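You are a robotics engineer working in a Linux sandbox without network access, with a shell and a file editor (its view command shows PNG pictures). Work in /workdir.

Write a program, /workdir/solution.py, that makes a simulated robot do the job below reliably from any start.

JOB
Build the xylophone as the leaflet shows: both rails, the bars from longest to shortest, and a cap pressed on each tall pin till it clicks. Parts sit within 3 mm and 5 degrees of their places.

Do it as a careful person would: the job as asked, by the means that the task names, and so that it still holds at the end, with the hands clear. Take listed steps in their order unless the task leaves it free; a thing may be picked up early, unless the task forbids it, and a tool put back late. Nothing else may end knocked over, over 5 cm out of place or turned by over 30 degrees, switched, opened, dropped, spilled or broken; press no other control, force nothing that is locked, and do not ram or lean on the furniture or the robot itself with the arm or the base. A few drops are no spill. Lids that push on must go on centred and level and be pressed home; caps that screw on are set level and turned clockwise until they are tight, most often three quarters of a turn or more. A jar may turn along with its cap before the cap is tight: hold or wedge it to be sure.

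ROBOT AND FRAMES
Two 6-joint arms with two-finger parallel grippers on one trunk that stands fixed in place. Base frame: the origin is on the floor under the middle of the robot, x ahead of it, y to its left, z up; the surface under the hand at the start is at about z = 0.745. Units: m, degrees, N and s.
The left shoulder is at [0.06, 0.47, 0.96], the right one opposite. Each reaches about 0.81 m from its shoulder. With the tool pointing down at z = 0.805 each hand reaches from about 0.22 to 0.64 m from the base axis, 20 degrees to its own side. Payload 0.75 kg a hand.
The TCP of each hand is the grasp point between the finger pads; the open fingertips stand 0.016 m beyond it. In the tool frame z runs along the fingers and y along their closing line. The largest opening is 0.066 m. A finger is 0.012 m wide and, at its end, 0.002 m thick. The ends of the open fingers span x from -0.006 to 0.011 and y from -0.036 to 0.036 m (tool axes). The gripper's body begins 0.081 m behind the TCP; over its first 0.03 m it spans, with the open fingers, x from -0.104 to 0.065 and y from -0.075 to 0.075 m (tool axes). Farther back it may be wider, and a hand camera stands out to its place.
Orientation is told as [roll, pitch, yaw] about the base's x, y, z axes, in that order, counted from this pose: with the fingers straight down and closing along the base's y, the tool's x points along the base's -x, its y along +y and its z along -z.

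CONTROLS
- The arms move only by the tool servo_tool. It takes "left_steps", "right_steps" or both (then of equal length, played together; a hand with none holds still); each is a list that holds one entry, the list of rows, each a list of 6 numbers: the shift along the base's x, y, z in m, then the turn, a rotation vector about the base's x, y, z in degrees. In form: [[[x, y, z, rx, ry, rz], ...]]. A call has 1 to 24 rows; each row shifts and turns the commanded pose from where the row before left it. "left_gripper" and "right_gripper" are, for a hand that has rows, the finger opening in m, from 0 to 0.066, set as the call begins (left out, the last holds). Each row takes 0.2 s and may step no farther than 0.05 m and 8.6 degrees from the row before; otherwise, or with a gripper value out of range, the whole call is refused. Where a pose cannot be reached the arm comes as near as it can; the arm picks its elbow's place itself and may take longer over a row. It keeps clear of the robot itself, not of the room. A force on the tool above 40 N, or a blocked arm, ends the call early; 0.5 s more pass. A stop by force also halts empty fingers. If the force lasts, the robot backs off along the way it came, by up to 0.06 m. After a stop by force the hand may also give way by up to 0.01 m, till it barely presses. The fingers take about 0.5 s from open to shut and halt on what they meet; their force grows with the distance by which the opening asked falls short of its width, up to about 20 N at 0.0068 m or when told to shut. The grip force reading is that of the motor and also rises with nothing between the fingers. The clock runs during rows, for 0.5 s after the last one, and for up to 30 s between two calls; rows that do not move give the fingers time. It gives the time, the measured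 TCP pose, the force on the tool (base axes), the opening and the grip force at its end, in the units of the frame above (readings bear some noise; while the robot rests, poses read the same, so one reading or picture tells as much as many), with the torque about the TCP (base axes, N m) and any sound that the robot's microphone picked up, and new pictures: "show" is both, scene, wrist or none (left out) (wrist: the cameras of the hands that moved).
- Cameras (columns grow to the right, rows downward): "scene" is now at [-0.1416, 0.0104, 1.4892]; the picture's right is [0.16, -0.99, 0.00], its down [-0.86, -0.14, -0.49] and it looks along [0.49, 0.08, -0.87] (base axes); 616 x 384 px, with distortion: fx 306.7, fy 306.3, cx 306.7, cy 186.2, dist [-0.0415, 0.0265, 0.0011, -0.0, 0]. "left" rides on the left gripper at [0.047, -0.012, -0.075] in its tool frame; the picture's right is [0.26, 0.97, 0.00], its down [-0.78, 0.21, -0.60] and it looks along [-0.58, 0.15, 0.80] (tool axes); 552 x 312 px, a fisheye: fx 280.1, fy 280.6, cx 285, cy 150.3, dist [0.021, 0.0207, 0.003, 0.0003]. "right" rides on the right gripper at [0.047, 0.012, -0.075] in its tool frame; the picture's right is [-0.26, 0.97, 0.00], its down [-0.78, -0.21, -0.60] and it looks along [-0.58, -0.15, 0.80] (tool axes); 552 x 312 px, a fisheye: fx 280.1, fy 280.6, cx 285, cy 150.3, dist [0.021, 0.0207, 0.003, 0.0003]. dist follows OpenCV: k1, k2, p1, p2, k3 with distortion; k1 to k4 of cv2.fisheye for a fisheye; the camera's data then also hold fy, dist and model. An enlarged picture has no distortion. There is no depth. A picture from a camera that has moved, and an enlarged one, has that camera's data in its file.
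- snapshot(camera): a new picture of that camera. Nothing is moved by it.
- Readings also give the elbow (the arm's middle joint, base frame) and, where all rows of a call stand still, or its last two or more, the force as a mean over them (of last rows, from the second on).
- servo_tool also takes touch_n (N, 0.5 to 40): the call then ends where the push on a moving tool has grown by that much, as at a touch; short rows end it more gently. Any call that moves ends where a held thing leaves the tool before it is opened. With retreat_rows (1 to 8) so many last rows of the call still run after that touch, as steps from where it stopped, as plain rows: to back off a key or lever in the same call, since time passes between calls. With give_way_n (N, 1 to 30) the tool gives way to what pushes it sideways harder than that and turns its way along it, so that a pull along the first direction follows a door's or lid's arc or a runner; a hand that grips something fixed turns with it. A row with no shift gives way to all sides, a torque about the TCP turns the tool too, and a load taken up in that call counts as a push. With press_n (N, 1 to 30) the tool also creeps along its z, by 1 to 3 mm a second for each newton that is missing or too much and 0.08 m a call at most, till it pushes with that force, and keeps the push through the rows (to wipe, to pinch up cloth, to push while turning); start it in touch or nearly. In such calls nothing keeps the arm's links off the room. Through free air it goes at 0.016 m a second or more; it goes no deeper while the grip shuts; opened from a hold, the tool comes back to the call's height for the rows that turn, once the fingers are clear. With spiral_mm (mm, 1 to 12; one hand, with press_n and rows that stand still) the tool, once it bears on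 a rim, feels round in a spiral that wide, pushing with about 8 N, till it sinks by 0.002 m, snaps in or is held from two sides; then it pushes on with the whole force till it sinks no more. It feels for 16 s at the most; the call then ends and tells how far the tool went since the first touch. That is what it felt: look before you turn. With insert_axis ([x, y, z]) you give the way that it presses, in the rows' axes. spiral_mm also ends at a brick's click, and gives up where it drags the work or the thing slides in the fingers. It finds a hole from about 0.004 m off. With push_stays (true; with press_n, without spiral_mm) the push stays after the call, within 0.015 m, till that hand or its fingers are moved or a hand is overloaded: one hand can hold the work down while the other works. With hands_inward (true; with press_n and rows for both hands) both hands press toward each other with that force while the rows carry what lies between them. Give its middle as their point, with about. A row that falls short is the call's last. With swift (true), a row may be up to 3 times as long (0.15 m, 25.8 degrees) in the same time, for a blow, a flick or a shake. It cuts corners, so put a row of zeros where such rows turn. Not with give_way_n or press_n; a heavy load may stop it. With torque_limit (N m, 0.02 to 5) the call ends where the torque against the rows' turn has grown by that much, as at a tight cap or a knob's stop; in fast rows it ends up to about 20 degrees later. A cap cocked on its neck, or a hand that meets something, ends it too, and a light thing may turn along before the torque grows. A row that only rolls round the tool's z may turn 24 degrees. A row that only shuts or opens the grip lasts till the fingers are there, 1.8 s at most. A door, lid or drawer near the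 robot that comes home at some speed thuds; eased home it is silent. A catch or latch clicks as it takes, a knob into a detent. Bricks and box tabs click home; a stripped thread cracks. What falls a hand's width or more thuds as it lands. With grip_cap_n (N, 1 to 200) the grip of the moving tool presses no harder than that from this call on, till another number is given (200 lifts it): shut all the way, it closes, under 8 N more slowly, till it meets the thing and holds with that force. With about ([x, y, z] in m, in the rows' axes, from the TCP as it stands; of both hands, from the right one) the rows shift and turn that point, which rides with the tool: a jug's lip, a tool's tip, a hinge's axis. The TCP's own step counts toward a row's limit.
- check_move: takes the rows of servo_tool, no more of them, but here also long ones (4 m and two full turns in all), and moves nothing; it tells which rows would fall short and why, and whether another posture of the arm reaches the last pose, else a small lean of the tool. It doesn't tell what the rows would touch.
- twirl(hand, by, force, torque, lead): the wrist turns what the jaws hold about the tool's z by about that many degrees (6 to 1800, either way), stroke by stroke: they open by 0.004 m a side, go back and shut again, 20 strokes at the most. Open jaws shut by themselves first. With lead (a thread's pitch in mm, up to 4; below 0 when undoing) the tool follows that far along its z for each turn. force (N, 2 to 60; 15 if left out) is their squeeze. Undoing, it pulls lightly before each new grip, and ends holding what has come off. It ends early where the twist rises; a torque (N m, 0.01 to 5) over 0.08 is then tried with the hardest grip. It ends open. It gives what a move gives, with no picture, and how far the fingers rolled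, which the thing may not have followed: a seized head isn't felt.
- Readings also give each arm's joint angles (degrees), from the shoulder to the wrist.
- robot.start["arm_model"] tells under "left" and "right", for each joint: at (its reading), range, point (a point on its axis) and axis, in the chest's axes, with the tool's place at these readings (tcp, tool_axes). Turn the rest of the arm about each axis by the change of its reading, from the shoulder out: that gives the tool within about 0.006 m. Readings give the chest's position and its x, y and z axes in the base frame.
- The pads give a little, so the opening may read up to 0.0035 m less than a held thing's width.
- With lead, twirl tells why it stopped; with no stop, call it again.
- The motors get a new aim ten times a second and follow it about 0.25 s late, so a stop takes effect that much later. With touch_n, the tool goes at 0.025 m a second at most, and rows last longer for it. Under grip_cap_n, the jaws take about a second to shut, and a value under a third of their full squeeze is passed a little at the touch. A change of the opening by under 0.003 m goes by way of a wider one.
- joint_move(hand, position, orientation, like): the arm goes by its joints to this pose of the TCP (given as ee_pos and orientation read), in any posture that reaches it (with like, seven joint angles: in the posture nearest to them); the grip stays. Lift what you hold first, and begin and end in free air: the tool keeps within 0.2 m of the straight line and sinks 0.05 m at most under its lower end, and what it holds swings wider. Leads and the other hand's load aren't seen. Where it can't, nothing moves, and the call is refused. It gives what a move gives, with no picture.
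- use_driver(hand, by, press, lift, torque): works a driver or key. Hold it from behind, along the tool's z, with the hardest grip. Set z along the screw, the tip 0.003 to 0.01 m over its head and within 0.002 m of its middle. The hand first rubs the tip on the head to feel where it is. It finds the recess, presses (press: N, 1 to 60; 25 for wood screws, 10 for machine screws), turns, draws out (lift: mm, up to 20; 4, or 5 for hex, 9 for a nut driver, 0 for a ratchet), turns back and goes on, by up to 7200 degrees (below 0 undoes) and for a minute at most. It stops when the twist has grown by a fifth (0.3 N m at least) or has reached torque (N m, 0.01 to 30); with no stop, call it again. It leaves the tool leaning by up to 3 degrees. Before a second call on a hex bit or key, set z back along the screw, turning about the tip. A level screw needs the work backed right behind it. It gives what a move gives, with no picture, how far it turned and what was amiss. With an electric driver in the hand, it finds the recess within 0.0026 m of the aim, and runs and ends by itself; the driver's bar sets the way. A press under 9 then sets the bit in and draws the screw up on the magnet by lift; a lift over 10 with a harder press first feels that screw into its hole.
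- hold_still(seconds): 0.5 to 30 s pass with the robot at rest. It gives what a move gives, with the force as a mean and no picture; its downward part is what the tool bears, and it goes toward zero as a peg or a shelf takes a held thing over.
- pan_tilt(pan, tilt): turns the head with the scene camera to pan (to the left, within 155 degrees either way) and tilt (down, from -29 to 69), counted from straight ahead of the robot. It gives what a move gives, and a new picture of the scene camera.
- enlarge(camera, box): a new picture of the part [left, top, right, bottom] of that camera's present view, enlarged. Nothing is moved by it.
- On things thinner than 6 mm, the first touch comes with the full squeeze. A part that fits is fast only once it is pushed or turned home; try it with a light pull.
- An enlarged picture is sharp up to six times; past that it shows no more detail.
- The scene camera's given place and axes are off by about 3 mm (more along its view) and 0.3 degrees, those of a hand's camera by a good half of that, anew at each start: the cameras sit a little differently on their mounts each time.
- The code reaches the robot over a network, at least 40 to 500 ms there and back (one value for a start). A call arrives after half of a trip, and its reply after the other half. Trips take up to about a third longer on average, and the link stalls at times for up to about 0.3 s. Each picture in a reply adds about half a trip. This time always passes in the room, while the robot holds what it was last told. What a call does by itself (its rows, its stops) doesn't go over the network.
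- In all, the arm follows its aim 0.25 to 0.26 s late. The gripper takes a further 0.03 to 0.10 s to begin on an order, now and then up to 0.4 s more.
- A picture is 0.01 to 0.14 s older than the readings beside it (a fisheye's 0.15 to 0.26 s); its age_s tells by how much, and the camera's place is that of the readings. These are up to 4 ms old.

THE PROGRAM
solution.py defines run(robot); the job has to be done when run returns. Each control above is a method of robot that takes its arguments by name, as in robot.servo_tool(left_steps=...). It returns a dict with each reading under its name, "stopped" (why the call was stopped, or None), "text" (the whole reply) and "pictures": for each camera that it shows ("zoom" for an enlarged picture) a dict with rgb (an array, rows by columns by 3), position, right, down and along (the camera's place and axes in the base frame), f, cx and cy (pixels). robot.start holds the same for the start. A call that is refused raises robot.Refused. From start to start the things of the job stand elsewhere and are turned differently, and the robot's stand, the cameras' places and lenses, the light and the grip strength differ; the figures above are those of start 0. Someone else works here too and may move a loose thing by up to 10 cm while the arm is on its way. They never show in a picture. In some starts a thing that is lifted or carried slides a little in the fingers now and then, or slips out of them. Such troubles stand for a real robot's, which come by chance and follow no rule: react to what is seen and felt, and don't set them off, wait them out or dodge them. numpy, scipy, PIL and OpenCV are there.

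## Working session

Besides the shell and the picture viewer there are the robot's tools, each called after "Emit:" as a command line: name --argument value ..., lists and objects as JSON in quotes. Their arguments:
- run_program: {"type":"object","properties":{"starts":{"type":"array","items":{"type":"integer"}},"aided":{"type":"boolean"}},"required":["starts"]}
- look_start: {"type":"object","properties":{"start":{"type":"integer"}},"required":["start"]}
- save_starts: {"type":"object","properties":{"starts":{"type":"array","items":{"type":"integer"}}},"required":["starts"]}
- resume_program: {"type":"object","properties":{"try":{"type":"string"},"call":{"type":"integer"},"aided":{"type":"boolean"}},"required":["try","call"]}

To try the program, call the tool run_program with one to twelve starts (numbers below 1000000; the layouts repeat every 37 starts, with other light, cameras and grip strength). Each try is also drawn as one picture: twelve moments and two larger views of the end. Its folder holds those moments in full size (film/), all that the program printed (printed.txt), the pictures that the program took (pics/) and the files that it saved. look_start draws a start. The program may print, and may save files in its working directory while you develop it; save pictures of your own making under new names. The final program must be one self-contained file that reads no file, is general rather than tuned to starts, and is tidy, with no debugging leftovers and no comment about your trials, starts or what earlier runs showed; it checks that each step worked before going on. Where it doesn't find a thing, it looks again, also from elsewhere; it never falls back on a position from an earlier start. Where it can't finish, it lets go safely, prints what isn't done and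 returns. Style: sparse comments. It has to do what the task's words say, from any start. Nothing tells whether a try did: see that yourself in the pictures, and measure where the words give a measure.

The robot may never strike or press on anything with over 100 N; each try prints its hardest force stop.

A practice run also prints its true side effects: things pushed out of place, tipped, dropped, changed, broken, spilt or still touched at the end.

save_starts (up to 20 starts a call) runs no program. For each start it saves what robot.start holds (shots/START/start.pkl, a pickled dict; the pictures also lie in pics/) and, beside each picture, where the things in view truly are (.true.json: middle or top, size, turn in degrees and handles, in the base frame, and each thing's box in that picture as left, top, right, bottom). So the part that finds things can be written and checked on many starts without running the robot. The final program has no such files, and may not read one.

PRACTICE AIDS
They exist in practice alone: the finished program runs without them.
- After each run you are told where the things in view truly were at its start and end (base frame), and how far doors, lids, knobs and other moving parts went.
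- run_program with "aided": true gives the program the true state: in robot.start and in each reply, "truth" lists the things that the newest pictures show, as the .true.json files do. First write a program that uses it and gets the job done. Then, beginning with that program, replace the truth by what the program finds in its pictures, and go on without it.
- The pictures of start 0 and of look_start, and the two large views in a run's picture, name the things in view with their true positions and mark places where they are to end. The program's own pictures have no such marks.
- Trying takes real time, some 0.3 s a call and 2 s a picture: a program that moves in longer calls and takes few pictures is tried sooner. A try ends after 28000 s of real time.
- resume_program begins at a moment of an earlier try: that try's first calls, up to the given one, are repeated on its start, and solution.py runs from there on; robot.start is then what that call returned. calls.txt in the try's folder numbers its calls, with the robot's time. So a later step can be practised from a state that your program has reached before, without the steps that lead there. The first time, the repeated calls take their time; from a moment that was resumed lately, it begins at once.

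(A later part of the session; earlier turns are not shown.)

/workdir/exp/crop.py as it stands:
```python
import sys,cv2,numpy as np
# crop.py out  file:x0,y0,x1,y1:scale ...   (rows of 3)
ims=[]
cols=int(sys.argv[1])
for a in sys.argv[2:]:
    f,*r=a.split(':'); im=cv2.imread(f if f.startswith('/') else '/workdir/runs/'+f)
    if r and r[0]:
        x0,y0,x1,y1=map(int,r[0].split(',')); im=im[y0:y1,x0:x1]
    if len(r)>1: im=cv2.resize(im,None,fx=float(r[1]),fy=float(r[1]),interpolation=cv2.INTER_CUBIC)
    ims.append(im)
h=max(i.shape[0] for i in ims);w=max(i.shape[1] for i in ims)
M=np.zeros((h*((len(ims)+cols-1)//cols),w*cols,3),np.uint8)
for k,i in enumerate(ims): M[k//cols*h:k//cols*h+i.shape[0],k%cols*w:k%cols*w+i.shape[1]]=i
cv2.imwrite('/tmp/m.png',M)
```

```bash
cd /workdir; cp solution.py /tmp/sol039.py
grep -E "MOVE|TROUBLE|^survey |lump|sight a cap [0-9]|look around|FAILED|END|!!" runs/039_start24/log.txt | grep -v snap | cut -c1-170 | head -70
```

```text
  lump 0.87 [631.1 -131.1 763.0]
survey 18 loose; 8 caps []
MOVE the maple rail right from 0.298,-0.100,0.757 t0 to seat u-91 z9 l30 c0 gap30 call13 t13
MOVE the walnut rail left from 0.361,-0.025,0.757 t1 to seat u-91 z9 l30 c0 gap30 call49 t110
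MOVE bar 1 left from 0.608,0.356,0.756 t0 to seat u-49 z9 l30 c0 gap38 call93 t194
MOVE bar 2 left from 0.476,0.271,0.756 t0 to seat u-47 z9 l18 c1 gap38 call127 t239
MOVE bar 3 left from 0.369,0.405,0.745 t0 to seat u-44 z9 l30 c0 gap38 call151 t266
MOVE bar 4 left from 0.418,0.264,0.756 t0 to seat u-42 z12 l30 c2 gap38 call184 t313
MOVE bar 5 right from 0.534,-0.311,0.756 t0 to seat u-40 z9 l18 c1 gap38 call220 t363
MOVE bar 5 right from 0.513,-0.313,0.755 t1 to seat u-40 z9 l18 c1 gap38 call224 t374
TROUBLE bar 5 is not where it was
  lump 0.87 [631.1 -131.1 763.0]
survey 12 loose; 8 caps []
MOVE bar 5 right from 0.451,-0.319,0.761 t0 to seat u-51 z12 l30 c3 gap38 call237 t389
MOVE bar 5 right from 0.456,-0.321,0.757 t0 to seat u-40 z9 l18 c2 gap38 call239 t410
MOVE bar 6 right from 0.418,-0.308,0.755 t0 to seat u-38 z9 l18 c1 gap38 call268 t444
MOVE bar 7 right from 0.590,-0.304,0.756 t0 to seat u-36 z9 l18 c1 gap38 call297 t480
MOVE bar 8 right from 0.352,-0.433,0.755 t15 to seat u-34 z9 l18 c1 gap38 call330 t533
MOVE a cap right from 0.447,-0.427,0.756 t0 to seat u-2 z10 l30 c0 gap26 call357 t573
sight a cap 0.91 40 0.35 bla:0.91 [5.4 8.5 -11.2 0.0 0.0 0.0]
MOVE a cap right from 0.455,-0.432,0.745 t0 to 0.37,0.00,30 u-4 z10 l28 c5 gap26 call360 t579
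sight a cap 0.89 41 0.23 bla:0.89 [-0.8 0.7 0.0 0.0 0.0 0.0]
MOVE a cap left from 0.374,0.004,0.756 t0 to seat u-2 z10 l30 c0 gap26 call381 t616
sight a cap 0.98 44 0.20 bla:0.98 [-0.6 0.1 0.0 -0.0 -0.0 -0.0]
MOVE a cap left from 0.521,0.348,0.756 t0 to seat u-2 z10 l30 c0 gap26 call410 t655
sight a cap 1.00 47 0.22 bla:1.00 [-0.3 -0.4 -0.2 -0.0 -0.0 0.0]
MOVE a cap left from 0.520,0.267,0.756 t0 to seat u-2 z10 l30 c0 gap26 call436 t687
sight a cap 1.00 46 0.20 bla:1.00 [-0.9 -0.1 -0.2 0.0 -0.0 0.0]
MOVE a cap left from 0.330,0.160,0.756 t0 to seat u-2 z10 l30 c0 gap26 call462 t714
sight a cap 1.00 45 0.32 bla:1.00 [-0.4 0.9 -0.2 0.0 0.0 0.0]
MOVE a cap right from 0.405,-0.039,0.756 t0 to seat u-2 z10 l30 c0 gap26 call488 t741
sight a cap 0.96 43 0.25 bla:0.96 [-0.5 -0.7 -0.2 0.0 0.0 0.0]
MOVE a cap right from 0.599,-0.392,0.756 t0 to seat u-2 z10 l30 c0 gap26 call518 t781
sight a cap 0.96 43 0.22 bla:0.96 [-0.2 0.0 -0.2 0.0 0.0 0.0]
MOVE a cap right from 0.283,-0.294,0.745 t0 to seat u-0 z10 l3 c2 gap26 call543 t813
sight a cap 0.80 41 0.40 bla:0.80 [0.6 -0.4 -0.2 -0.0 0.0 0.0]
MOVE a cap right from 0.631,-0.131,0.756 t0 to seat u-1 z10 l24 c11 gap19 call567 t845
sight a cap 0.79 27 0.40 bla:0.79 [3.5 -10.8 -11.2 0.0 0.0 0.0]
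TROUBLE the next part is not found or not in reach
survey 0 loose; 7 caps []
look around 1 loose; 8 caps
MOVE a cap right from 0.637,-0.123,0.756 t0 to seat u-1 z10 l24 c12 gap19 call586 t882
sight a cap 0.77 17 0.38 bla:0.77 [-8.0 -5.7 6.5 77.3 46.1 0.0]
MOVE a cap right from 0.644,-0.133,0.756 t0 to 0.37,-0.09,-70 u-1 z10 l27 c4 gap23 call592 t900
sight a cap 0.91 42 0.51 bla:0.91 [-1.7 1.5 -11.0 0.0 0.0 0.0]
TROUBLE the next part is not found or not in reach
survey 0 loose; 7 caps []
look around 1 loose; 8 caps
MOVE a cap right from 0.635,-0.122,0.756 t0 to seat u1 z10 l-24 c18 gap19 call609 t931
sight a cap 0.63 37 0.54 bla:0.63 [-1.2 13.4 -11.2 -0.0 0.0 -0.0]
TROUBLE the next part is not found or not in reach
survey 0 loose; 7 caps []
look around 1 loose; 8 caps
MOVE a cap right from 0.636,-0.121,0.756 t0 to seat u1 z10 l-24 c18 gap19 call630 t978
sight a cap 0.58 35 0.55 bla:0.58 [1.5 13.9 -11.2 -0.0 0.0 -0.0]
TROUBLE the next part is not found or not in reach
survey 0 loose; 7 caps []
look around 1 loose; 8 caps
MOVE a cap right from 0.637,-0.122,0.756 t0 to seat u1 z10 l-24 c11 gap19 call651 t1024
sight a cap 0.61 38 0.55 bla:0.61 [2.1 11.7 -11.2 -0.0 0.0 -0.0]
TROUBLE the next part is not found or not in reach
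FAILED ['1 of the caps']
END calls 661 clock 1054.80 real 1932.04 cpu 203.05
```

```bash
cd /workdir; awk '/MOVE bar 3/{exit} {print}' runs/039_start22/log.txt | grep -vE "^travel|^orient|  pic [0-9]+ (held|orient|base)|^held|near |in seat" | cut -c1-150 | head -150
```

```text
survey 18 loose; 8 caps []
  pic 1 survey
MOVE the maple rail left from 0.465,0.073,0.756 t0 to seat u-117 z9 l38 c6 gap30 call13 t14
fingers [45.1 -11.2 -73.2]
sight the maple rail 0.90 253 0.34 bra:0.92 gre:0.82 hol:1.00 map:1.00 [0.4 0.4 0.1 0.1 0.2 -0.1]
  pic 5 sight the maple rail
  down 0.50 [-0.1 1.0 3.6]
  at grip 0.49 [0.2 0.4 -0.5 -0.1 -0.2 0.1]
  gripped 17.50 [0.1 -0.4 0.1 0.2 -0.1 0.1]
base 1.00 69 0.24 dow:1.00 woo:1.00 [3.7 -4.0 2.8 -0.1 0.0 -0.2]
  misses [-3.5 -1.1 31.7 -3.5 -0.6 32.0]
  hover 19.72 [1.4 7.4 56.4 1.4 7.4 59.4]
TROUBLE the arm does not hold the maple rail over its seat
  put down [-0.7 1.1 1.8 0.5 0.0 -0.0]
survey 17 loose; 8 caps ['the walnut rail']
  pic 8 survey
look around 16 loose; 8 caps
  pic 9 around
fingers [45.7 11.0 -74.3]
look around 16 loose; 8 caps
  pic 13 around
look around 17 loose; 8 caps
  pic 14 around
MOVE the maple rail left from 0.370,0.271,0.763 t3 to seat u-91 z9 l30 c0 gap30 call80 t247
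sight the maple rail 0.70 209 0.38 bra:0.75 gre:0.78 hol:0.17 map:0.59 [1.5 0.4 0.8 -0.3 -0.2 -0.2]
  pic 15 sight the maple rail
  down 4.04 [-6.8 6.5 8.6]
  at grip 2.18 [2.1 0.9 -3.3 -0.1 0.2 -0.2]
TROUBLE the fingers are stopped on their way down
survey 17 loose; 8 caps ['the walnut rail']
  pic 16 survey
MOVE the maple rail left from 0.365,0.235,0.756 t1 to seat u-91 z9 l30 c0 gap30 call100 t290
sight the maple rail 0.84 247 0.43 bra:0.93 gre:0.94 hol:0.00 map:0.74 [5.5 -3.7 9.3 -0.7 -1.5 -0.7]
  pic 18 sight the maple rail
MOVE the maple rail left from 0.360,0.231,0.765 t2 to seat u-91 z9 l30 c0 gap30 call102 t328
sight the maple rail 0.84 250 0.39 bra:0.91 gre:0.96 hol:0.00 map:0.71 [-0.2 -0.4 -0.2 -0.1 -0.1 -0.0]
  pic 19 sight the maple rail
  down -0.03 [-6.3 0.8 3.1]
  at grip 2.67 [-0.6 2.3 2.0 -0.4 0.1 0.0]
  gripped 17.20 [-0.2 2.3 2.4 -0.6 0.3 0.2]
base 0.98 63 0.12 woo:0.98 [0.2 -1.8 0.3 0.0 0.0 0.1]
  misses [-2.1 0.5 28.6 -2.1 -0.1 29.4]
  hover 0.49 [-0.4 -0.2 19.8 -0.4 1.1 19.9]
base 0.98 61 0.14 woo:0.98 [-0.1 -0.1 0.2 0.0 0.0 0.1]
  misses [-0.6 -0.1 19.8 -0.6 1.0 19.4]
  hover 0.74 [0.6 -0.2 18.7 0.6 0.0 18.7]
  thread [1.4 0.8 12.3 1.4 1.8 13.9]
  stir [-0.0 -1.3 12.0 -0.0 -2.5 10.1] [11.7 -5.1 -2.0]
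  felt [0.0 -6.5 9.2 -0.1 -6.1 17.0] [-5.2 -2.4 9.2]
  base others 1.00 1.00
base 1.00 64 0.11 woo:1.00 [-0.3 -0.2 -0.0 -0.0 -0.0 -0.0]
  misses [-0.9 -5.8 13.6 -1.4 -7.2 -3.4]
  hover 0.97 [0.9 0.1 20.7 0.9 -0.7 20.8]
base 1.00 63 0.12 woo:1.00 [-0.1 -0.1 -0.2 -0.0 -0.0 -0.1]
  misses [0.8 0.1 21.5 0.7 -0.8 17.8]
  hover 3.12 [-1.0 -2.8 16.3 -1.0 -2.2 14.3]
  thread [3.9 1.4 13.1 3.9 -0.1 16.5]
  stir [1.7 -0.9 12.1 1.7 -4.0 10.5] [10.2 -5.1 -3.2]
  felt [3.7 -9.3 11.6 3.6 -11.9 16.9] [-0.2 -2.5 9.1]
  base others 0.98 0.99
base 0.98 64 0.11 dow:0.00 woo:1.00 [0.2 0.1 0.1 -0.0 0.0 0.1]
  misses [3.6 -9.4 13.3 3.5 -12.7 7.1]
  hover 1.24 [-0.4 -0.8 18.4 -0.4 -0.3 17.8]
base 0.98 63 0.12 woo:0.98 [0.3 0.0 -0.1 0.0 -0.0 -0.1]
  misses [-0.4 -1.3 18.5 -0.4 -0.5 18.0]
  hover 0.81 [0.5 0.6 18.3 0.5 0.5 17.3]
  thread [1.1 3.6 13.6 1.0 4.6 16.1]
  stir [0.3 2.5 13.9 0.3 2.2 14.3] [10.6 -5.0 -2.6]
   !! left hand): it sank and bears again, or is held from two sides None []
  felt [-3.6 14.7 1.4 -3.7 14.4 4.4] [-1.5 0.0 0.8]
  base others 0.99 0.99
base 1.00 39 0.24 dow:1.00 woo:1.00 [-0.1 -0.2 0.0 -0.0 0.0 0.0]
  misses [-3.8 14.8 1.4 -3.9 14.4 4.3]
base 0.82 82 0.21 dow:0.12 woo:0.95 [1.1 -0.3 1.1 -0.0 0.0 -0.0]
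check 0.10 27 bra:0.00 gre:0.00 hol:0.00 map:0.34 [0.1 3.2 10.3 0.1 4.1 10.5]
  pic 29 check
TROUBLE the maple rail is not seen in its seat
  crossing bar 2 572.0 0.59 46 0.04 hol:0.46 red:0.65
survey 18 loose; 8 caps []
  pic 30 survey
MOVE bar 2 left from 0.496,0.353,0.792 t12 to 0.41,-0.05,-90 u0 z9 l30 c2 gap38 call165 t471
sight bar 2 0.13 9 0.46 hol:0.29 red:0.04 [-11.4 16.4 -6.1 58.4 -1.3 -3.3]
  pic 31 sight bar 2
TROUBLE bar 2 is not where it was
  crossing bar 2 582.0 0.59 46 0.04 hol:0.46 red:0.65
survey 18 loose; 8 caps []
  pic 32 survey
MOVE bar 2 left from 0.496,0.353,0.792 t12 to 0.41,-0.05,-90 u12 z9 l30 c2 gap38 call177 t511
sight bar 2 0.12 8 0.61 hol:0.33 red:0.00 [-13.3 18.9 18.9 -31.3 0.1 -2.2]
  pic 33 sight bar 2
TROUBLE bar 2 is not where it was
  crossing bar 2 562.0 0.53 65 0.01 hol:0.04 red:0.65
survey 18 loose; 8 caps []
  pic 34 survey
MOVE the maple rail left from 0.549,0.183,0.774 t0 to seat u91 z7 l0 c3 gap30 call189 t558
sight the maple rail 0.79 292 0.49 bra:0.88 gre:0.90 hol:0.94 map:0.48 [-0.4 -0.4 -0.5 -0.9 -0.2 0.1]
  pic 35 sight the maple rail
  down -0.63 [1.5 0.6 2.7]
  at grip 0.40 [-0.2 -0.1 0.6 -0.0 -0.1 -0.3]
  gripped 17.30 [-0.6 -0.5 0.9 0.1 -0.2 -0.5]
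base 0.94 47 0.37 dow:0.89 woo:1.00 [-0.3 -0.7 0.3 0.0 0.0 0.2]
  misses [-0.2 -1.4 33.2 -0.2 -1.4 33.4]
  hover 0.75 [0.2 -0.7 19.9 0.2 -0.6 20.1]
base 0.93 71 0.38 dow:0.88 woo:0.98 [-0.2 0.1 -0.4 -0.0 0.0 0.1]
  misses [0.5 -0.5 19.0 0.5 -0.1 19.1]
  hover 0.86 [0.5 -0.5 19.0 0.5 -0.1 19.1]
  thread [0.5 0.7 6.1 0.5 1.3 5.4]
base 0.95 72 0.38 dow:0.87 woo:0.98 [-0.1 -0.0 -0.1 -0.0 0.0 -0.0]
  misses [0.5 0.5 6.2 0.6 0.9 5.5]
base 0.95 63 0.27 dow:0.81 woo:1.00 [0.1 -0.1 -0.1 -0.0 0.0 -0.0]
  misses [-0.3 -0.1 0.9 -0.3 0.9 0.0]
base 0.92 91 0.29 dow:0.88 woo:0.93 [-0.2 -0.2 -0.3 0.0 0.0 -0.0]
check 0.69 254 bra:0.89 gre:0.90 hol:0.95 map:0.01 [0.2 0.1 0.1 0.2 0.7 0.6]
  pic 42 check
  base shift 1.65
MOVE the walnut rail left from 0.366,0.019,0.765 t83 to 0.39,0.04,105 u21 z30 l0 c0 gap16 call209 t627
sight the walnut rail 0.80 316 0.52 bra:0.79 gre:0.80 hol:0.33 wal:0.88 [0.6 -0.1 0.7 -6.6 -0.0 0.2]
  pic 43 sight the walnut rail
  down -0.17 [0.4 -1.5 3.6]
  at grip 0.20 [0.2 0.1 0.1 -0.2 -0.2 0.0]
  gripped 3.70 [0.6 0.4 0.9 -0.0 -0.4 0.2]
  put down [0.3 1.0 0.4 0.2 0.1 -0.2]
MOVE the walnut rail left from 0.386,0.042,0.756 t0 to seat u-91 z9 l30 c0 gap30 call224 t664
sight the walnut rail 0.80 241 0.43 bra:0.85 gre:0.90 hol:1.00 wal:0.56 [-0.3 3.9 0.9 0.1 -0.0 -0.4]
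  pic 47 sight the walnut rail
  down -0.82 [1.4 -0.3 4.1]
  at grip 0.83 [-0.9 -0.5 0.5 0.2 0.1 -0.1]
  gripped 17.30 [-0.5 -0.5 0.7 0.2 0.3 0.2]
base 0.79 184 0.56 bra:0.96 gre:0.92 map:0.22 woo:1.00 [-0.4 -1.0 1.1 -0.0 -0.0 0.1]
  misses [-3.2 0.3 27.7 -3.2 -1.3 25.4]
  hover 0.91 [0.8 -0.3 19.4 0.8 -0.9 20.0]
base 0.82 190 0.56 bra:1.00 gre:0.94 map:0.24 woo:1.00 [-0.3 0.1 -0.8 0.0 -0.0 0.0]
  misses [0.7 0.3 20.4 0.7 -0.5 21.0]
  hover 1.19 [-1.1 -0.4 17.3 -1.1 0.4 16.1]
  thread [0.2 0.8 7.2 0.2 0.9 7.7]
base 0.81 193 0.53 bra:0.93 gre:0.93 hol:1.00 map:0.29 woo:1.00 [0.2 -0.1 0.2 0.1 -0.1 0.0]
  misses [0.2 0.5 6.9 0.2 0.8 8.0]
base 0.76 154 0.50 bra:0.94 gre:0.79 hol:0.88 map:0.26 woo:1.00 [-0.0 -0.1 0.1 -0.0 -0.0 -0.0]
  misses [0.1 0.5 0.8 0.1 0.1 2.0]
base 0.80 176 0.49 bra:0.97 gre:0.92 map:0.28 woo:1.00 [-0.1 0.4 -0.8 0.0 0.0 0.0]
check 0.85 258 bra:0.86 gre:0.86 hol:0.83 wal:0.80 [0.0 0.6 0.6 0.0 0.2 0.6]
  pic 54 check
  base shift 1.16
MOVE bar 1 left from 0.677,0.454,0.756 t0 to seat u-49 z9 l30 c1 gap38 call249 t704
sight bar 1 1.00 100 0.32 hol:1.00 red:1.00 [1.1 -1.7 -0.0 -0.5 -0.0 0.4]
  pic 55 sight bar 1
  down 4.71 [-18.5 4.5 3.5]
  at grip 0.77 [1.0 -0.0 -0.6 -0.0 0.1 -0.2]
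  gripped 25.30 [0.8 -0.0 -0.4 -0.1 0.2 -0.2]
base 0.70 238 0.43 bra:0.96 gre:0.77 map:0.25 wal:0.38 woo:0.95 [-0.0 -0.0 0.3 -0.0 0.1 0.2]
```

```bash
cd /workdir; sed -n 1,45p runs/039_start22/log.txt | cut -c1-170; sed -n 22,48p runs/039_start22/calls.txt | cut -c1-200; python3 - <<'E'
import cv2,numpy as np
R='/workdir/runs/039_start22/'
ims=[cv2.resize(cv2.imread(R+'d%03d.jpg'%k)[:,300:1900],None,fx=.6,fy=.6,interpolation=cv2.INTER_AREA) for k in (1,8,16,30)]
cv2.imwrite('/tmp/m.png',np.vstack([np.hstack(ims[:2]),np.hstack(ims[2:])]))
E
```

```text
travel left 21 [1.2 -1.2 -3.2 -0.3 -0.8 0.2]
travel right 26 [-0.7 -0.4 0.9 -0.1 -0.0 -0.1]
survey 18 loose; 8 caps []
  pic 1 survey
MOVE the maple rail left from 0.465,0.073,0.756 t0 to seat u-117 z9 l38 c6 gap30 call13 t14
travel left 26 [-2.3 -0.3 0.0 0.0 0.0 0.0]
fingers [45.1 -11.2 -73.2]
orient 0.89 735 [-4.6 -23.7 5.0 -1.3 -1.5 -3.0] True [-1.7 -0.2 -0.4 0.7 -1.6 0.2] [-1.5 0.3 -1.8]
  pic 2 orient
travel left 33 [2.0 -2.1 -1.7 0.3 0.1 0.2]
orient 0.88 860 [0.4 3.3 -2.0 0.1 -0.4 0.6] True [-1.5 -0.1 -0.0 0.9 -2.2 0.1] [-3.6 0.1 -0.9]
  pic 3 orient
travel left 25 [-0.4 0.5 0.5 -0.3 0.1 -0.1]
orient 0.80 768 [-0.2 -0.6 -0.2 -0.0 0.2 0.1] True [-1.4 -0.1 -0.1 0.9 -2.2 0.2] [-4.1 -0.4 -0.8]
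  pic 4 orient
travel left 28 [1.2 0.3 -0.6 -0.3 0.1 0.0]
orient 0.90 573 [-1.4 1.3 -1.4 0.1 -0.2 0.2] True
sight the maple rail 0.90 253 0.34 bra:0.92 gre:0.82 hol:1.00 map:1.00 [0.4 0.4 0.1 0.1 0.2 -0.1]
  pic 5 sight the maple rail
  down 0.50 [-0.1 1.0 3.6]
  at grip 0.49 [0.2 0.4 -0.5 -0.1 -0.2 0.1]
  gripped 17.50 [0.1 -0.4 0.1 0.2 -0.1 0.1]
held 0.87 241 0.46 bra:0.85 gre:0.82 hol:0.87 map:0.99 [-0.2 0.5 -0.3 -0.2 0.0 -0.0] gap 17.50
  pic 6 held
travel left 11 [-2.9 2.6 3.4 -0.6 -0.3 -0.7]
held 0.61 168 0.58 bra:0.80 gre:0.78 hol:0.67 map:0.10 [0.1 0.0 -0.1 0.2 0.1 0.1] gap 17.50
base 1.00 69 0.24 dow:1.00 woo:1.00 [3.7 -4.0 2.8 -0.1 0.0 -0.2]
  pic 7 base
  misses [-3.5 -1.1 31.7 -3.5 -0.6 32.0]
  hover 19.72 [1.4 7.4 56.4 1.4 7.4 59.4]
TROUBLE the arm does not hold the maple rail over its seat
travel left 17 [5.4 -1.0 -7.0 0.4 -0.0 0.3]
  put down [-0.7 1.1 1.8 0.5 0.0 -0.0]
travel left 15 [-1.2 -0.2 1.4 0.1 0.4 -0.1]
survey 17 loose; 8 caps ['the walnut rail']
  pic 8 survey
travel left 28 [-1.0 0.6 0.1 0.0 0.1 0.2]
orient 0.89 329 [0.9 0.2 -1.2 -0.3 0.1 0.1] True
look around 16 loose; 8 caps
  pic 9 around
travel left 28 [-0.1 1.0 -0.0 -0.2 0.5 -0.1]
travel right 26 [-1.2 0.3 -0.8 0.1 -0.3 0.2]
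fingers [45.7 11.0 -74.3]
orient 0.90 408 [2.9 -16.7 0.4 -2.7 -0.4 0.0] True [-0.3 -0.1 0.5 -1.5 1.5 -0.6] [-0.3 -0.1 1.3]
  pic 10 orient
22 65.9 s enlarge
23 71.7 s servo_tool
24 76.9 s servo_tool
25 78.3 s servo_tool
26 78.6 s enlarge
27 84.1 s servo_tool
28 86.5 s servo_tool
29 86.9 s enlarge
30 88.7 s servo_tool
31 89.7 s servo_tool
32 91.2 s servo_tool
33 92.8 s servo_tool
34 94.3 s servo_tool
35 94.6 s enlarge
36 98.0 s servo_tool
37 98.3 s enlarge
38 99.6 s servo_tool
39 100.8 s servo_tool
40 102.4 s servo_tool
41 106.9 s servo_tool
42 107.9 s servo_tool
43 109.4 s servo_tool
44 110.8 s servo_tool
45 112.6 s servo_tool
46 116.5 s servo_tool
47 117.8 s pan_tilt
48 118.2 s enlarge
```

View /tmp/m.png

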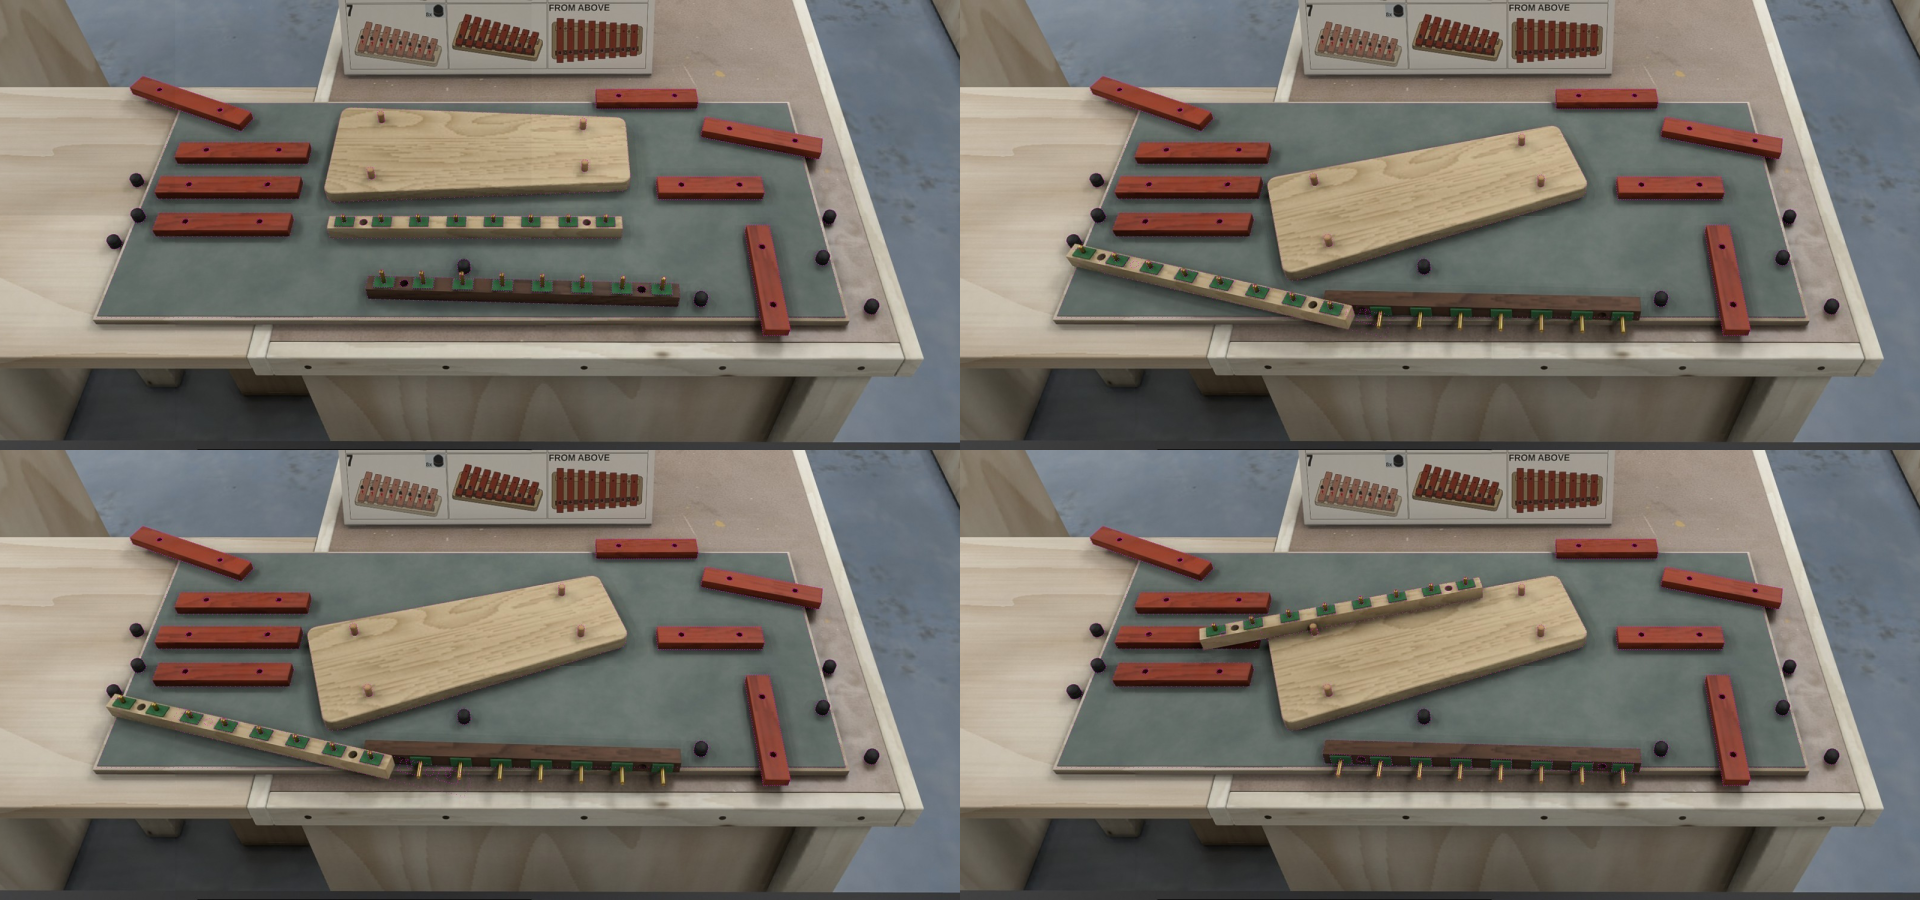

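```bash
cd /workdir; awk '$3>=33 && $3<=47' runs/039_start22/lead.txt | cut -c1-160; python3 exp/crop.py 3 039_start22/d006.jpg 039_start22/d007.jpg 039_start22/d015.jpg 039_start22/d018.jpg 039_start22/d019.jpg 039_start22/d029.jpg; sed -n '/def travel/,/def survey/p' src/h_job.py | head -8
```

```text
drive left 33 0 -0.18 0.61 0.28 0.45 0.17 -0.28 -18.41 39.49 98.49 -57.85 45.82 -66.16 2.90 1.60 5.20
drive left 34 0 -0.15 -1.07 0.34 0.16 0.13 -0.32 -18.45 37.13 98.78 -55.77 47.23 -69.11 4.20 -1.60 -7.90
drive left 36 0 0.18 0.86 0.76 0.06 0.03 -0.09 -12.90 68.23 28.37 -39.27 79.24 -94.14 1.10 -0.90 1.40
drive left 38 0 -0.12 0.25 -1.12 -0.09 -0.15 -0.05 -13.28 70.73 20.40 -38.67 82.97 -97.31 1.50 0.50 -1.50
drive left 39 0 0.29 -1.29 3.68 -0.02 -1.16 0.77 -13.19 70.91 15.59 -38.97 83.68 -97.49 -4.60 0.80 -1.60
drive left 40 0 0.20 -2.28 2.74 0.05 -1.58 1.00 -13.10 71.90 16.54 -38.80 84.41 -98.36 -4.80 1.00 -2.20
drive left 41 0 0.28 -0.65 -0.23 -0.08 0.54 -0.05 13.37 34.52 107.26 -38.55 66.16 -38.39 -6.90 -1.90 4.60
drive left 42 0 0.29 0.70 -0.28 -0.32 -0.37 0.63 13.35 34.94 107.17 -38.80 65.79 -37.96 -8.10 -1.90 3.40
drive left 43 1 0.15 0.95 0.35 0.07 -0.14 -0.04 13.50 35.29 107.24 -39.36 65.15 -36.92 3.70 1.70 6.50
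drive left 44 0 0.20 0.54 0.30 0.15 0.14 -0.06 13.45 35.43 107.28 -39.44 64.86 -36.89 -0.30 -0.70 1.60
drive left 45 0 0.22 -0.45 0.37 0.18 0.41 -0.11 13.51 30.07 107.63 -38.07 68.40 -40.35 7.90 1.00 -5.20
drive left 46 0 0.05 -0.24 -0.36 -0.09 0.14 -0.01 18.81 -34.85 112.91 -0.97 103.92 17.37 -0.10 -1.20 -4.60
    def travel(self, arm, T, gap=None):
        self.park(but=arm)
        self.out = [arm]
        self.drive_to(arm, T, gap)

    def survey(self, anew=False):
```

View /tmp/m.png

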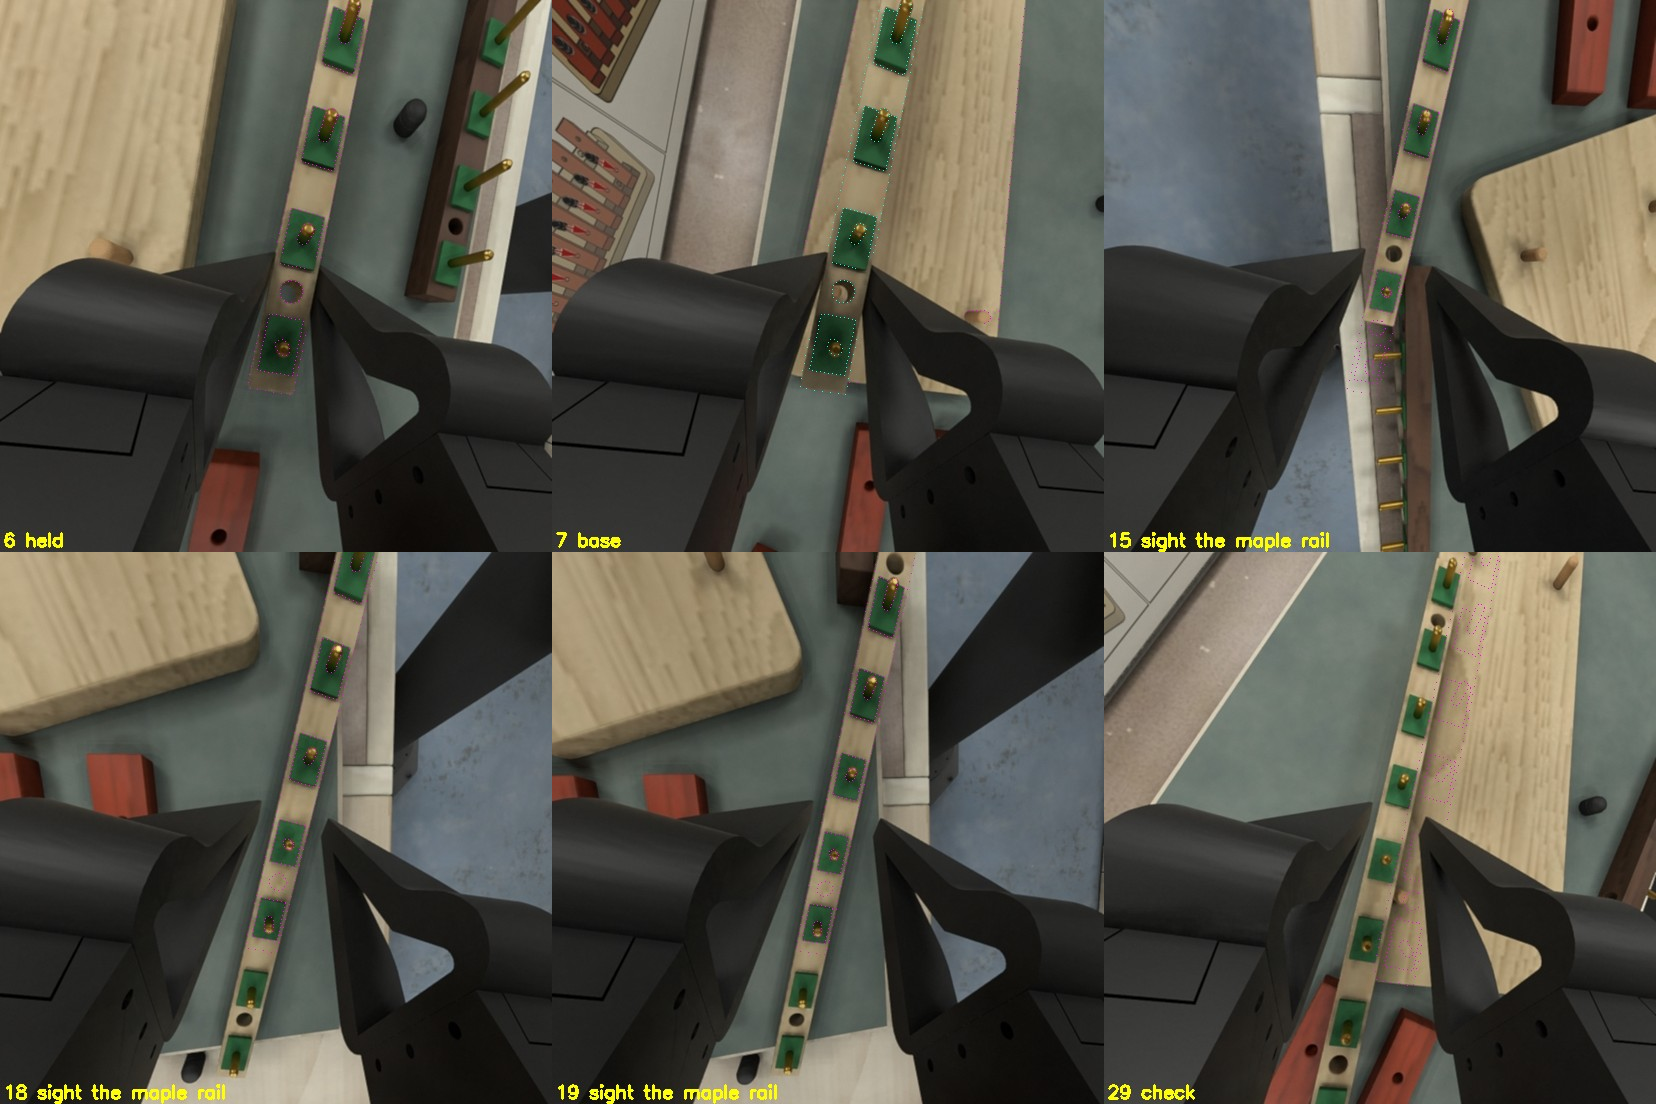

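```bash
cd /workdir; head -14 runs/039_start26/log.txt | cut -c1-160; echo; sed -n '/    def mat(self/,/    def bars(self/p' src/f_survey.py; grep -h "^sight the" runs/03[6-9]_*/log.txt | grep -o "hol:[0-9.]*" | sort | uniq -c | awk '{printf "%s x%s  ",$2,$1}'
```

```text
travel left 26 [-0.0 -0.5 -0.2 0.2 0.2 0.0]
travel right 16 [-1.8 -0.5 0.3 -0.3 0.0 0.1]
TROUBLE the base is not in sight
TROUBLE the base is not in sight
  lump 0.94 [288.6 101.3 752.0]
survey 18 loose; 8 caps []
  pic 1 survey
MOVE the maple rail right from 0.432,-0.013,0.756 t0 to seat u-91 z9 l30 c0 gap30 call30 t26
travel right 26 [-1.3 2.0 0.3 0.1 -0.3 0.2]
fingers [45.4 11.8 -72.4]
orient 0.91 571 [2.1 1.6 6.2 -0.1 -2.2 -0.2] True [0.5 -0.3 -0.1 -2.1 -0.0 1.5] [-3.7 -0.3 -2.2]
  pic 2 orient
travel right 33 [0.3 -0.0 0.6 0.1 -0.2 -0.1]
orient 0.86 754 [-1.7 -5.6 -5.2 -1.8 0.5 -0.7] True [1.0 -0.0 0.8 -3.4 -0.8 3.1] [-2.3 -1.2 2.4]

    def mat(self):
        """The pose and size of the mat's felt."""
        colours = np.dstack(tints(self.above(self.view.img, MAT)))
        (x0, y0), (x1, y1) = cells(np.array([[0.33, -0.35], [0.6, 0.35]]))
        inner = colours[x0:x1, y0:y1].reshape(-1, 3)
        usual = np.median(inner[inner[:, 0] <= np.percentile(inner[:, 0], 40)], 0)
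        mask = opened(np.linalg.norm((colours - usual) / [0.02, 0.028, 0.9], axis=2) < 1, 4 * MM)
        patches = blobs(mask, 0.02)
        if not patches:
            raise Trouble("the mat is not in sight")
        middle, yaw, length, depth = rectangle(patches[0])
        T, size = flat([*middle, MAT], wrap(2 * yaw - np.pi) / 2), np.array([depth, length])
        C = inv(self.view.T) @ T
        X, _, uv, weight, _ = find_edges(self.view, C, outline(self.view, C, felt_shapes(size)), 9)
        seen, sides = apply(inv(T), self.view.on_plane(uv, MAT)), np.outer([-0.5, 0.5], size)
        for (end, axis), side in np.ndenumerate(sides.copy()):
            on = (weight > 0.3) & (np.abs(X[:, axis] - side) < 0.1 * MM)
            sides[end, axis] = np.median(seen[on, axis]) if on.sum() > 8 else side
        return T @ pose([*sides.mean(0), 0]), sides[1] - sides[0]

    def base(self, mat, size, shapes):
        warm = tints(self.above(self.view.img, MAT + BASE_H))[1]
        on_mat = np.zeros(CELLS, np.float32)
        raise_to(on_mat, apply(mat, block(0, 0, 0, 0, *size - 0.015)))
        wood = cv2.morphologyEx(((warm > 0.035) * (on_mat > 0)).astype(np.uint8), cv2.MORPH_CLOSE, disc(4 * MM))
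        fits = []
        for P in blobs(opened(wood, 0.035), 0.02):
            middle, yaw, _, _ = rectangle(P)
            for turn in (-90, 90, -93, 93, -87, 87):
                T = flat([*middle, MAT], yaw + turn * DEG)
                fits.append(self.lay(T, shapes, [0.02, 0.02, 0.02, 0.1 * DEG, 0.1 * DEG, 0.1], (24, 14, 9, 5, 3, 2)))
        return max(fits, key=Fit.worth, default=None)

    def lying(self, part, middle, z, R, ground):
        """Fits a part that was seen about middle on the level z, turned like R, in each way that it may rest there."""
        half = min(part.size[2], RAIL_H) / 2
        at = lambda floor: pose(self.lifted(middle, z, floor + np.ptp(part.body @ R[2]) / 2) - R[:, 2] * half, R)
        under = apply(at(MAT), part.body)
        floors = np.unique(ground.height(np.vstack([under + d for d in ring(0, 0, 0, 0.008, 4)]), 0).round(3))
        starts = [(at(floor), 0) for floor in floors[:4]]
        if len(floors) > 1:
            across = np.cross(EZ, R[:, 0]) * 0.005
            rests = [shifted(resting(part, shifted(at((floors[0] + floors[-1]) / 2), k * across), ground), -k * across)
                     for k in (-2, -1, 0, 1, 2)]
            rests += [turned(at(floors[0] + 0.008), roll * DEG * R[:, 0], at(floors[0] + 0.008 + half)[:3, 3]) for roll in (-35, 35)]
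            starts += [(T, 1) for T in rests if T[2, :3] @ R[2] < 0.999]
        fits = []
        for T, tipped in starts:
            upright = np.abs(R[2, 1:]) > 0.5
            sigma = np.r_[0.01, np.where(upright, (0.5 + 2 * tipped) * MM, 0.01),
                          (1 + 14 * tipped) * DEG, np.where(upright, 0.1, 0.3 * DEG)]
            for reach in ((14, 9, 5), (7, 4, 3, 2)):
                fit = self.lay(T, part.shapes, sigma, reach)
                level = pose(fit.T[:3, 3], rot(EZ * wrap(heading(fit.T[:3, 0]) - heading(R[:, 0]))) @ R)
                rest = resting(part, level, ground)
                T = turned(fit.T, tipped * (rest[2, 0] - fit.T[2, 0]) * np.cross(R[:, 0], EZ), fit.T[:3, 3])
            fit.doubt = abs(rest[2, 3] - fit.T[2, 3]) / 0.05 + abs(rest[2, 0] - fit.T[2, 0]) / 3
            fits.append(fit)
        return max(fits, key=Fit.worth)

    def dropped(self, T, part, ground):
        """T moved along the line of sight till the part touches the ground."""
        ray = unit(T[:3, 3] - self.view.T[:3, 3])
        steps = np.arange(-0.07, 0.07, MM)[:, None] * ray / -ray[2]
        room = ground.room(apply(T, part.body) + steps[:, None], 0)
        return shifted(T, steps[np.argmax(room < 0.5 * MM)])

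    def tumbled(self, part, middle, z, R, ground):
        """Fits a part that may lean on something, in any attitude near R."""
        half, fits = EZ * min(part.size[2], RAIL_H) / 2, []
        for roll, pitch in product((0, -25, 25, -55, 55, 90) if part.kind == "bar" else (0, -25, 25), (0, -8, 8, -19, 19)):
            T = pose(np.r_[middle, z], rot(np.cross(EZ, R[:, 0]) * pitch * DEG) @ R @ rot(EX * roll * DEG)) @ pose(-half)
            for far in (8 * MM, 4 * MM):
                fit = locate(self.view, self.dropped(T, part, ground), part.shapes, half, spans(6, [12, 5, 5]), far)
                T = fit.T
            fit.doubt = 0.04 + np.linalg.norm(self.dropped(T, part, ground) - T) / 0.1
            fits.append(fit)
        return max(fits, key=Fit.worth)

    def any_way(self, bar, middle, z, yaw, ground):
        """Fits a bar that does not lie plainly flat: it may also stand on its edge or lean."""
        R = rot(EZ * yaw)
        return max(self.lying(bar, middle, z, R @ rot(EX * np.pi / 2), ground), self.tumbled(bar, middle, z, R, ground), key=Fit.worth)

    def rails(self, rails, ground):
        rg, warm, lum = tints(self.view.img)
        z = MAT + RAIL_H
        mat = np.median(self.above(lum, MAT)[np.abs(ground.z - MAT) < MM])
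        for mask in (rg < -0.11, (warm > 0.27) & (rg < 0.15)):
            P = np.argwhere(self.free(mask, z, ("green", "brass", "dowel", *WOODS))) * CELL + CORNER
            for _ in range(3):
                if len(P) < 12 or all(rail.T is not None for rail in rails):
                    break
                middle, yaw, _, held = strip(P, 0.016)
                P = P[~held]
                fits = []
                for roll in (0, np.pi / 2, -np.pi / 2):
                    R = rot(EZ * yaw) @ rot(EX * roll)
                    centre = self.lifted(middle, z, MAT + 0.009 + 0.011 * R[2, 2]) - 0.011 * R[:, 2]
                    wood = self.view.sample(lum, self.view.project(centre + np.outer(np.arange(-2, 3) * PITCH, R[:, 0]))[None])
                    rail = rails[int(np.median(wood) < mat)]
                    if rail.T is None:
                        fits.append((self.lying(rail, centre[:2], centre[2], R, ground), rail, centre, R))
                if fits and not any(entry[0].good(0.6, 80) for entry in fits):
                    fits += [(self.tumbled(rail, centre[:2], centre[2], R, ground), rail) for _, rail, centre, R in fits]
                fit, rail = max(fits, key=lambda entry: entry[0].worth(), default=(None, None))[:2]
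                if fit and fit.good(0.5, 80):
                    rail.T, rail.sure = fit.T, fit.worth() > 0.7
                    self.take(rail.T, rail.shapes)

    def bars(self, bars, ground):
hol:0.00 x2  hol:0.17 x1  hol:0.33 x1  hol:0.47 x1  hol:0.50 x1  hol:0.62 x1  hol:0.67 x1  hol:0.71 x1  hol:0.75 x3  hol:0.94 x1  hol:1.00 x102  
```

```bash
cd /workdir; for s in 225 233 21 26 20; do echo == $s; grep -B7 -A7 "^TROUBLE" runs/039_start$s/log.txt | grep -vE "^travel|^orient|in seat|near |base others" | cut -c1-150; done | head -150
```

```text
== 225
base 0.75 214 0.52 bra:0.95 dow:0.78 gre:0.81 hol:0.83 map:0.31 woo:0.83 [0.9 -0.8 -0.2 0.0 -0.1 0.2]
  pic 23 base
  misses [-2.2 15.0 1.2 -3.7 -12.0 2.1]
base 0.77 190 0.43 bra:0.89 gre:0.91 map:0.28 woo:0.88 [-0.1 -0.1 0.2 0.0 -0.0 0.1]
  pic 24 base
check 0.15 48 bra:0.23 gre:0.14 hol:0.00 wal:0.10 [1.6 0.8 0.5 1.6 1.0 0.4]
  pic 25 check
TROUBLE the walnut rail is not seen in its seat
survey 17 loose; 8 caps []
  pic 26 survey
MOVE the walnut rail right from 0.538,0.032,0.774 t1 to seat u-91 z9 l34 c1 gap30 call141 t308
sight the walnut rail 0.83 262 0.50 bra:0.86 gre:0.86 hol:1.00 wal:0.72 [-0.0 0.3 0.8 -1.3 -0.1 -0.0]
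== 233
sight the walnut rail 0.83 252 0.41 bra:0.86 gre:0.91 hol:1.00 wal:0.64 [0.4 0.2 0.6 -0.1 -0.1 -0.1]
  pic 17 sight the walnut rail
  down 0.60 [-5.5 4.3 3.5]
  at grip 0.36 [0.5 0.1 -0.4 -0.2 -0.2 -0.1]
  gripped 17.20 [0.9 -0.4 -0.1 -0.1 -0.1 -0.2]
held 0.82 257 0.51 bra:0.86 gre:0.85 hol:0.62 wal:0.75 [0.0 0.6 -3.4 -0.1 2.9 0.1] gap 18.50
  pic 18 held
TROUBLE the part slipped out of the fingers
survey 17 loose; 8 caps []
  pic 19 survey
MOVE the walnut rail right from 0.469,-0.007,0.778 t22 to seat u-91 z9 l30 c0 gap30 call94 t177
sight the walnut rail 0.77 234 0.47 bra:0.87 gre:0.88 hol:0.75 wal:0.52 [1.2 -2.4 -1.2 -1.6 -0.3 0.8]
--
  pic 27 sight bar 1
  down 2.45 [-6.6 -16.9 5.0]
  at grip 1.77 [0.7 2.1 -1.1 -0.2 0.2 0.1]
  gripped 25.30 [1.5 -4.8 1.9 0.8 0.0 -0.1]
  searched for the held part
held 0.51 37 0.24 hol:0.15 red:0.58 [4.0 2.3 14.7 -0.2 -8.9 1.9] gap 25.30
  pic 28 held?
TROUBLE bar 1 is not seen in the fingers
  put down [-1.1 0.8 2.9 0.0 -0.1 0.0]
survey 16 loose; 8 caps []
  pic 29 survey
MOVE bar 1 right from 0.393,-0.394,0.756 t0 to 0.40,-0.02,90 u0 z9 l30 c1 gap38 call149 t293
== 21
sight bar 2 0.99 90 0.29 hol:1.00 red:0.99 [-0.2 0.2 0.2 -0.4 0.3 0.1]
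  pic 33 sight bar 2
  down 0.24 [-3.8 3.9 3.3]
  at grip 0.79 [-0.0 0.8 -0.3 0.0 -0.3 -0.0]
  gripped 25.10 [-0.0 1.0 -0.1 0.2 -0.2 -0.1]
TROUBLE the part slipped out of the fingers
survey 15 loose; 8 caps []
  pic 34 survey
MOVE bar 2 left from 0.440,0.344,0.756 t0 to seat u-47 z9 l18 c1 gap38 call144 t281
--
MOVE a cap left from 0.653,0.365,0.763 t90 to seat u-2 z9 l42 c2 gap26 call506 t914
  pic 122 orient
  cap [50.8 43.5 42.0 41.7] tilt 90.00 level 756.00 -1.33
sight a cap 0.54 14 0.48 bla:0.54 [-0.6 14.1 22.1 93.6 4.0 0.0]
  pic 123 sight a cap
TROUBLE a cap is not where it was
== 26
TROUBLE the base is not in sight
TROUBLE the base is not in sight
  lump 0.94 [288.6 101.3 752.0]
survey 18 loose; 8 caps []
  pic 1 survey
MOVE the maple rail right from 0.432,-0.013,0.756 t0 to seat u-91 z9 l30 c0 gap30 call30 t26
fingers [45.4 11.8 -72.4]
--
  pic 44 sight bar 3
  down -0.62 [2.2 -1.2 4.1]
  at grip 0.47 [-0.4 -0.3 0.5 -0.0 -0.1 -0.2]
  gripped 25.20 [-1.1 -0.4 1.2 0.2 0.2 -0.1]
held 0.91 79 0.44 hol:0.67 red:0.98 [-0.9 0.2 -0.2 -0.6 -0.6 0.2] gap 25.20
  pic 45 held
   !! (left hand): the held thing left the tool; the commanded pose  None []
TROUBLE the part slipped out of the fingers
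survey 14 loose; 8 caps []
  pic 46 survey
MOVE bar 3 left from 0.489,0.250,0.756 t0 to seat u-44 z9 l30 c1 gap38 call199 t351
--
sight bar 5 1.00 84 0.21 hol:1.00 red:1.00 [-1.2 0.6 -0.8 0.4 0.3 0.1]
  pic 66 sight bar 5
  down 0.68 [-3.8 -1.1 4.6]
  at grip 0.52 [0.7 0.1 -0.4 0.4 0.1 -0.6]
  gripped 25.10 [0.7 0.0 -0.1 0.3 0.1 -0.5]
TROUBLE the part slipped out of the fingers
survey 12 loose; 8 caps []
  pic 67 survey
== 20
  pic 111 sight a cap
MOVE a cap left from 0.303,0.046,0.763 t90 to 0.38,0.06,41 u-2 z8 l66 c2 gap26 call451 t845
  cap [28.4 26.6 24.1 23.0] tilt 90.00 level 756.00 -1.12
sight a cap 0.30 13 0.40 bla:0.30 [0.0 -5.3 20.5 -90.4 -0.2 -0.0]
  pic 112 sight a cap
TROUBLE a cap is not where it was
--
  thread [1.8 -1.3 4.4]
  press 10 [0.9 0.8 0.1] [2.4 -0.2 10.4]
  press 14 [0.7 0.8 0.2] [10.5 -9.1 5.4]
  press 18 [0.1 0.7 -0.9] [6.1 -5.6 17.7]
  press 22 [-3.9 1.1 -3.4] [11.1 -9.3 10.5]
  press 26 [-4.4 1.2 -3.6] [-0.4 0.3 13.8]
  pic 136 no click
TROUBLE a cap does not click onto its pin
  put down [2.0 1.6 -0.4 0.5 -0.3 0.1]
```

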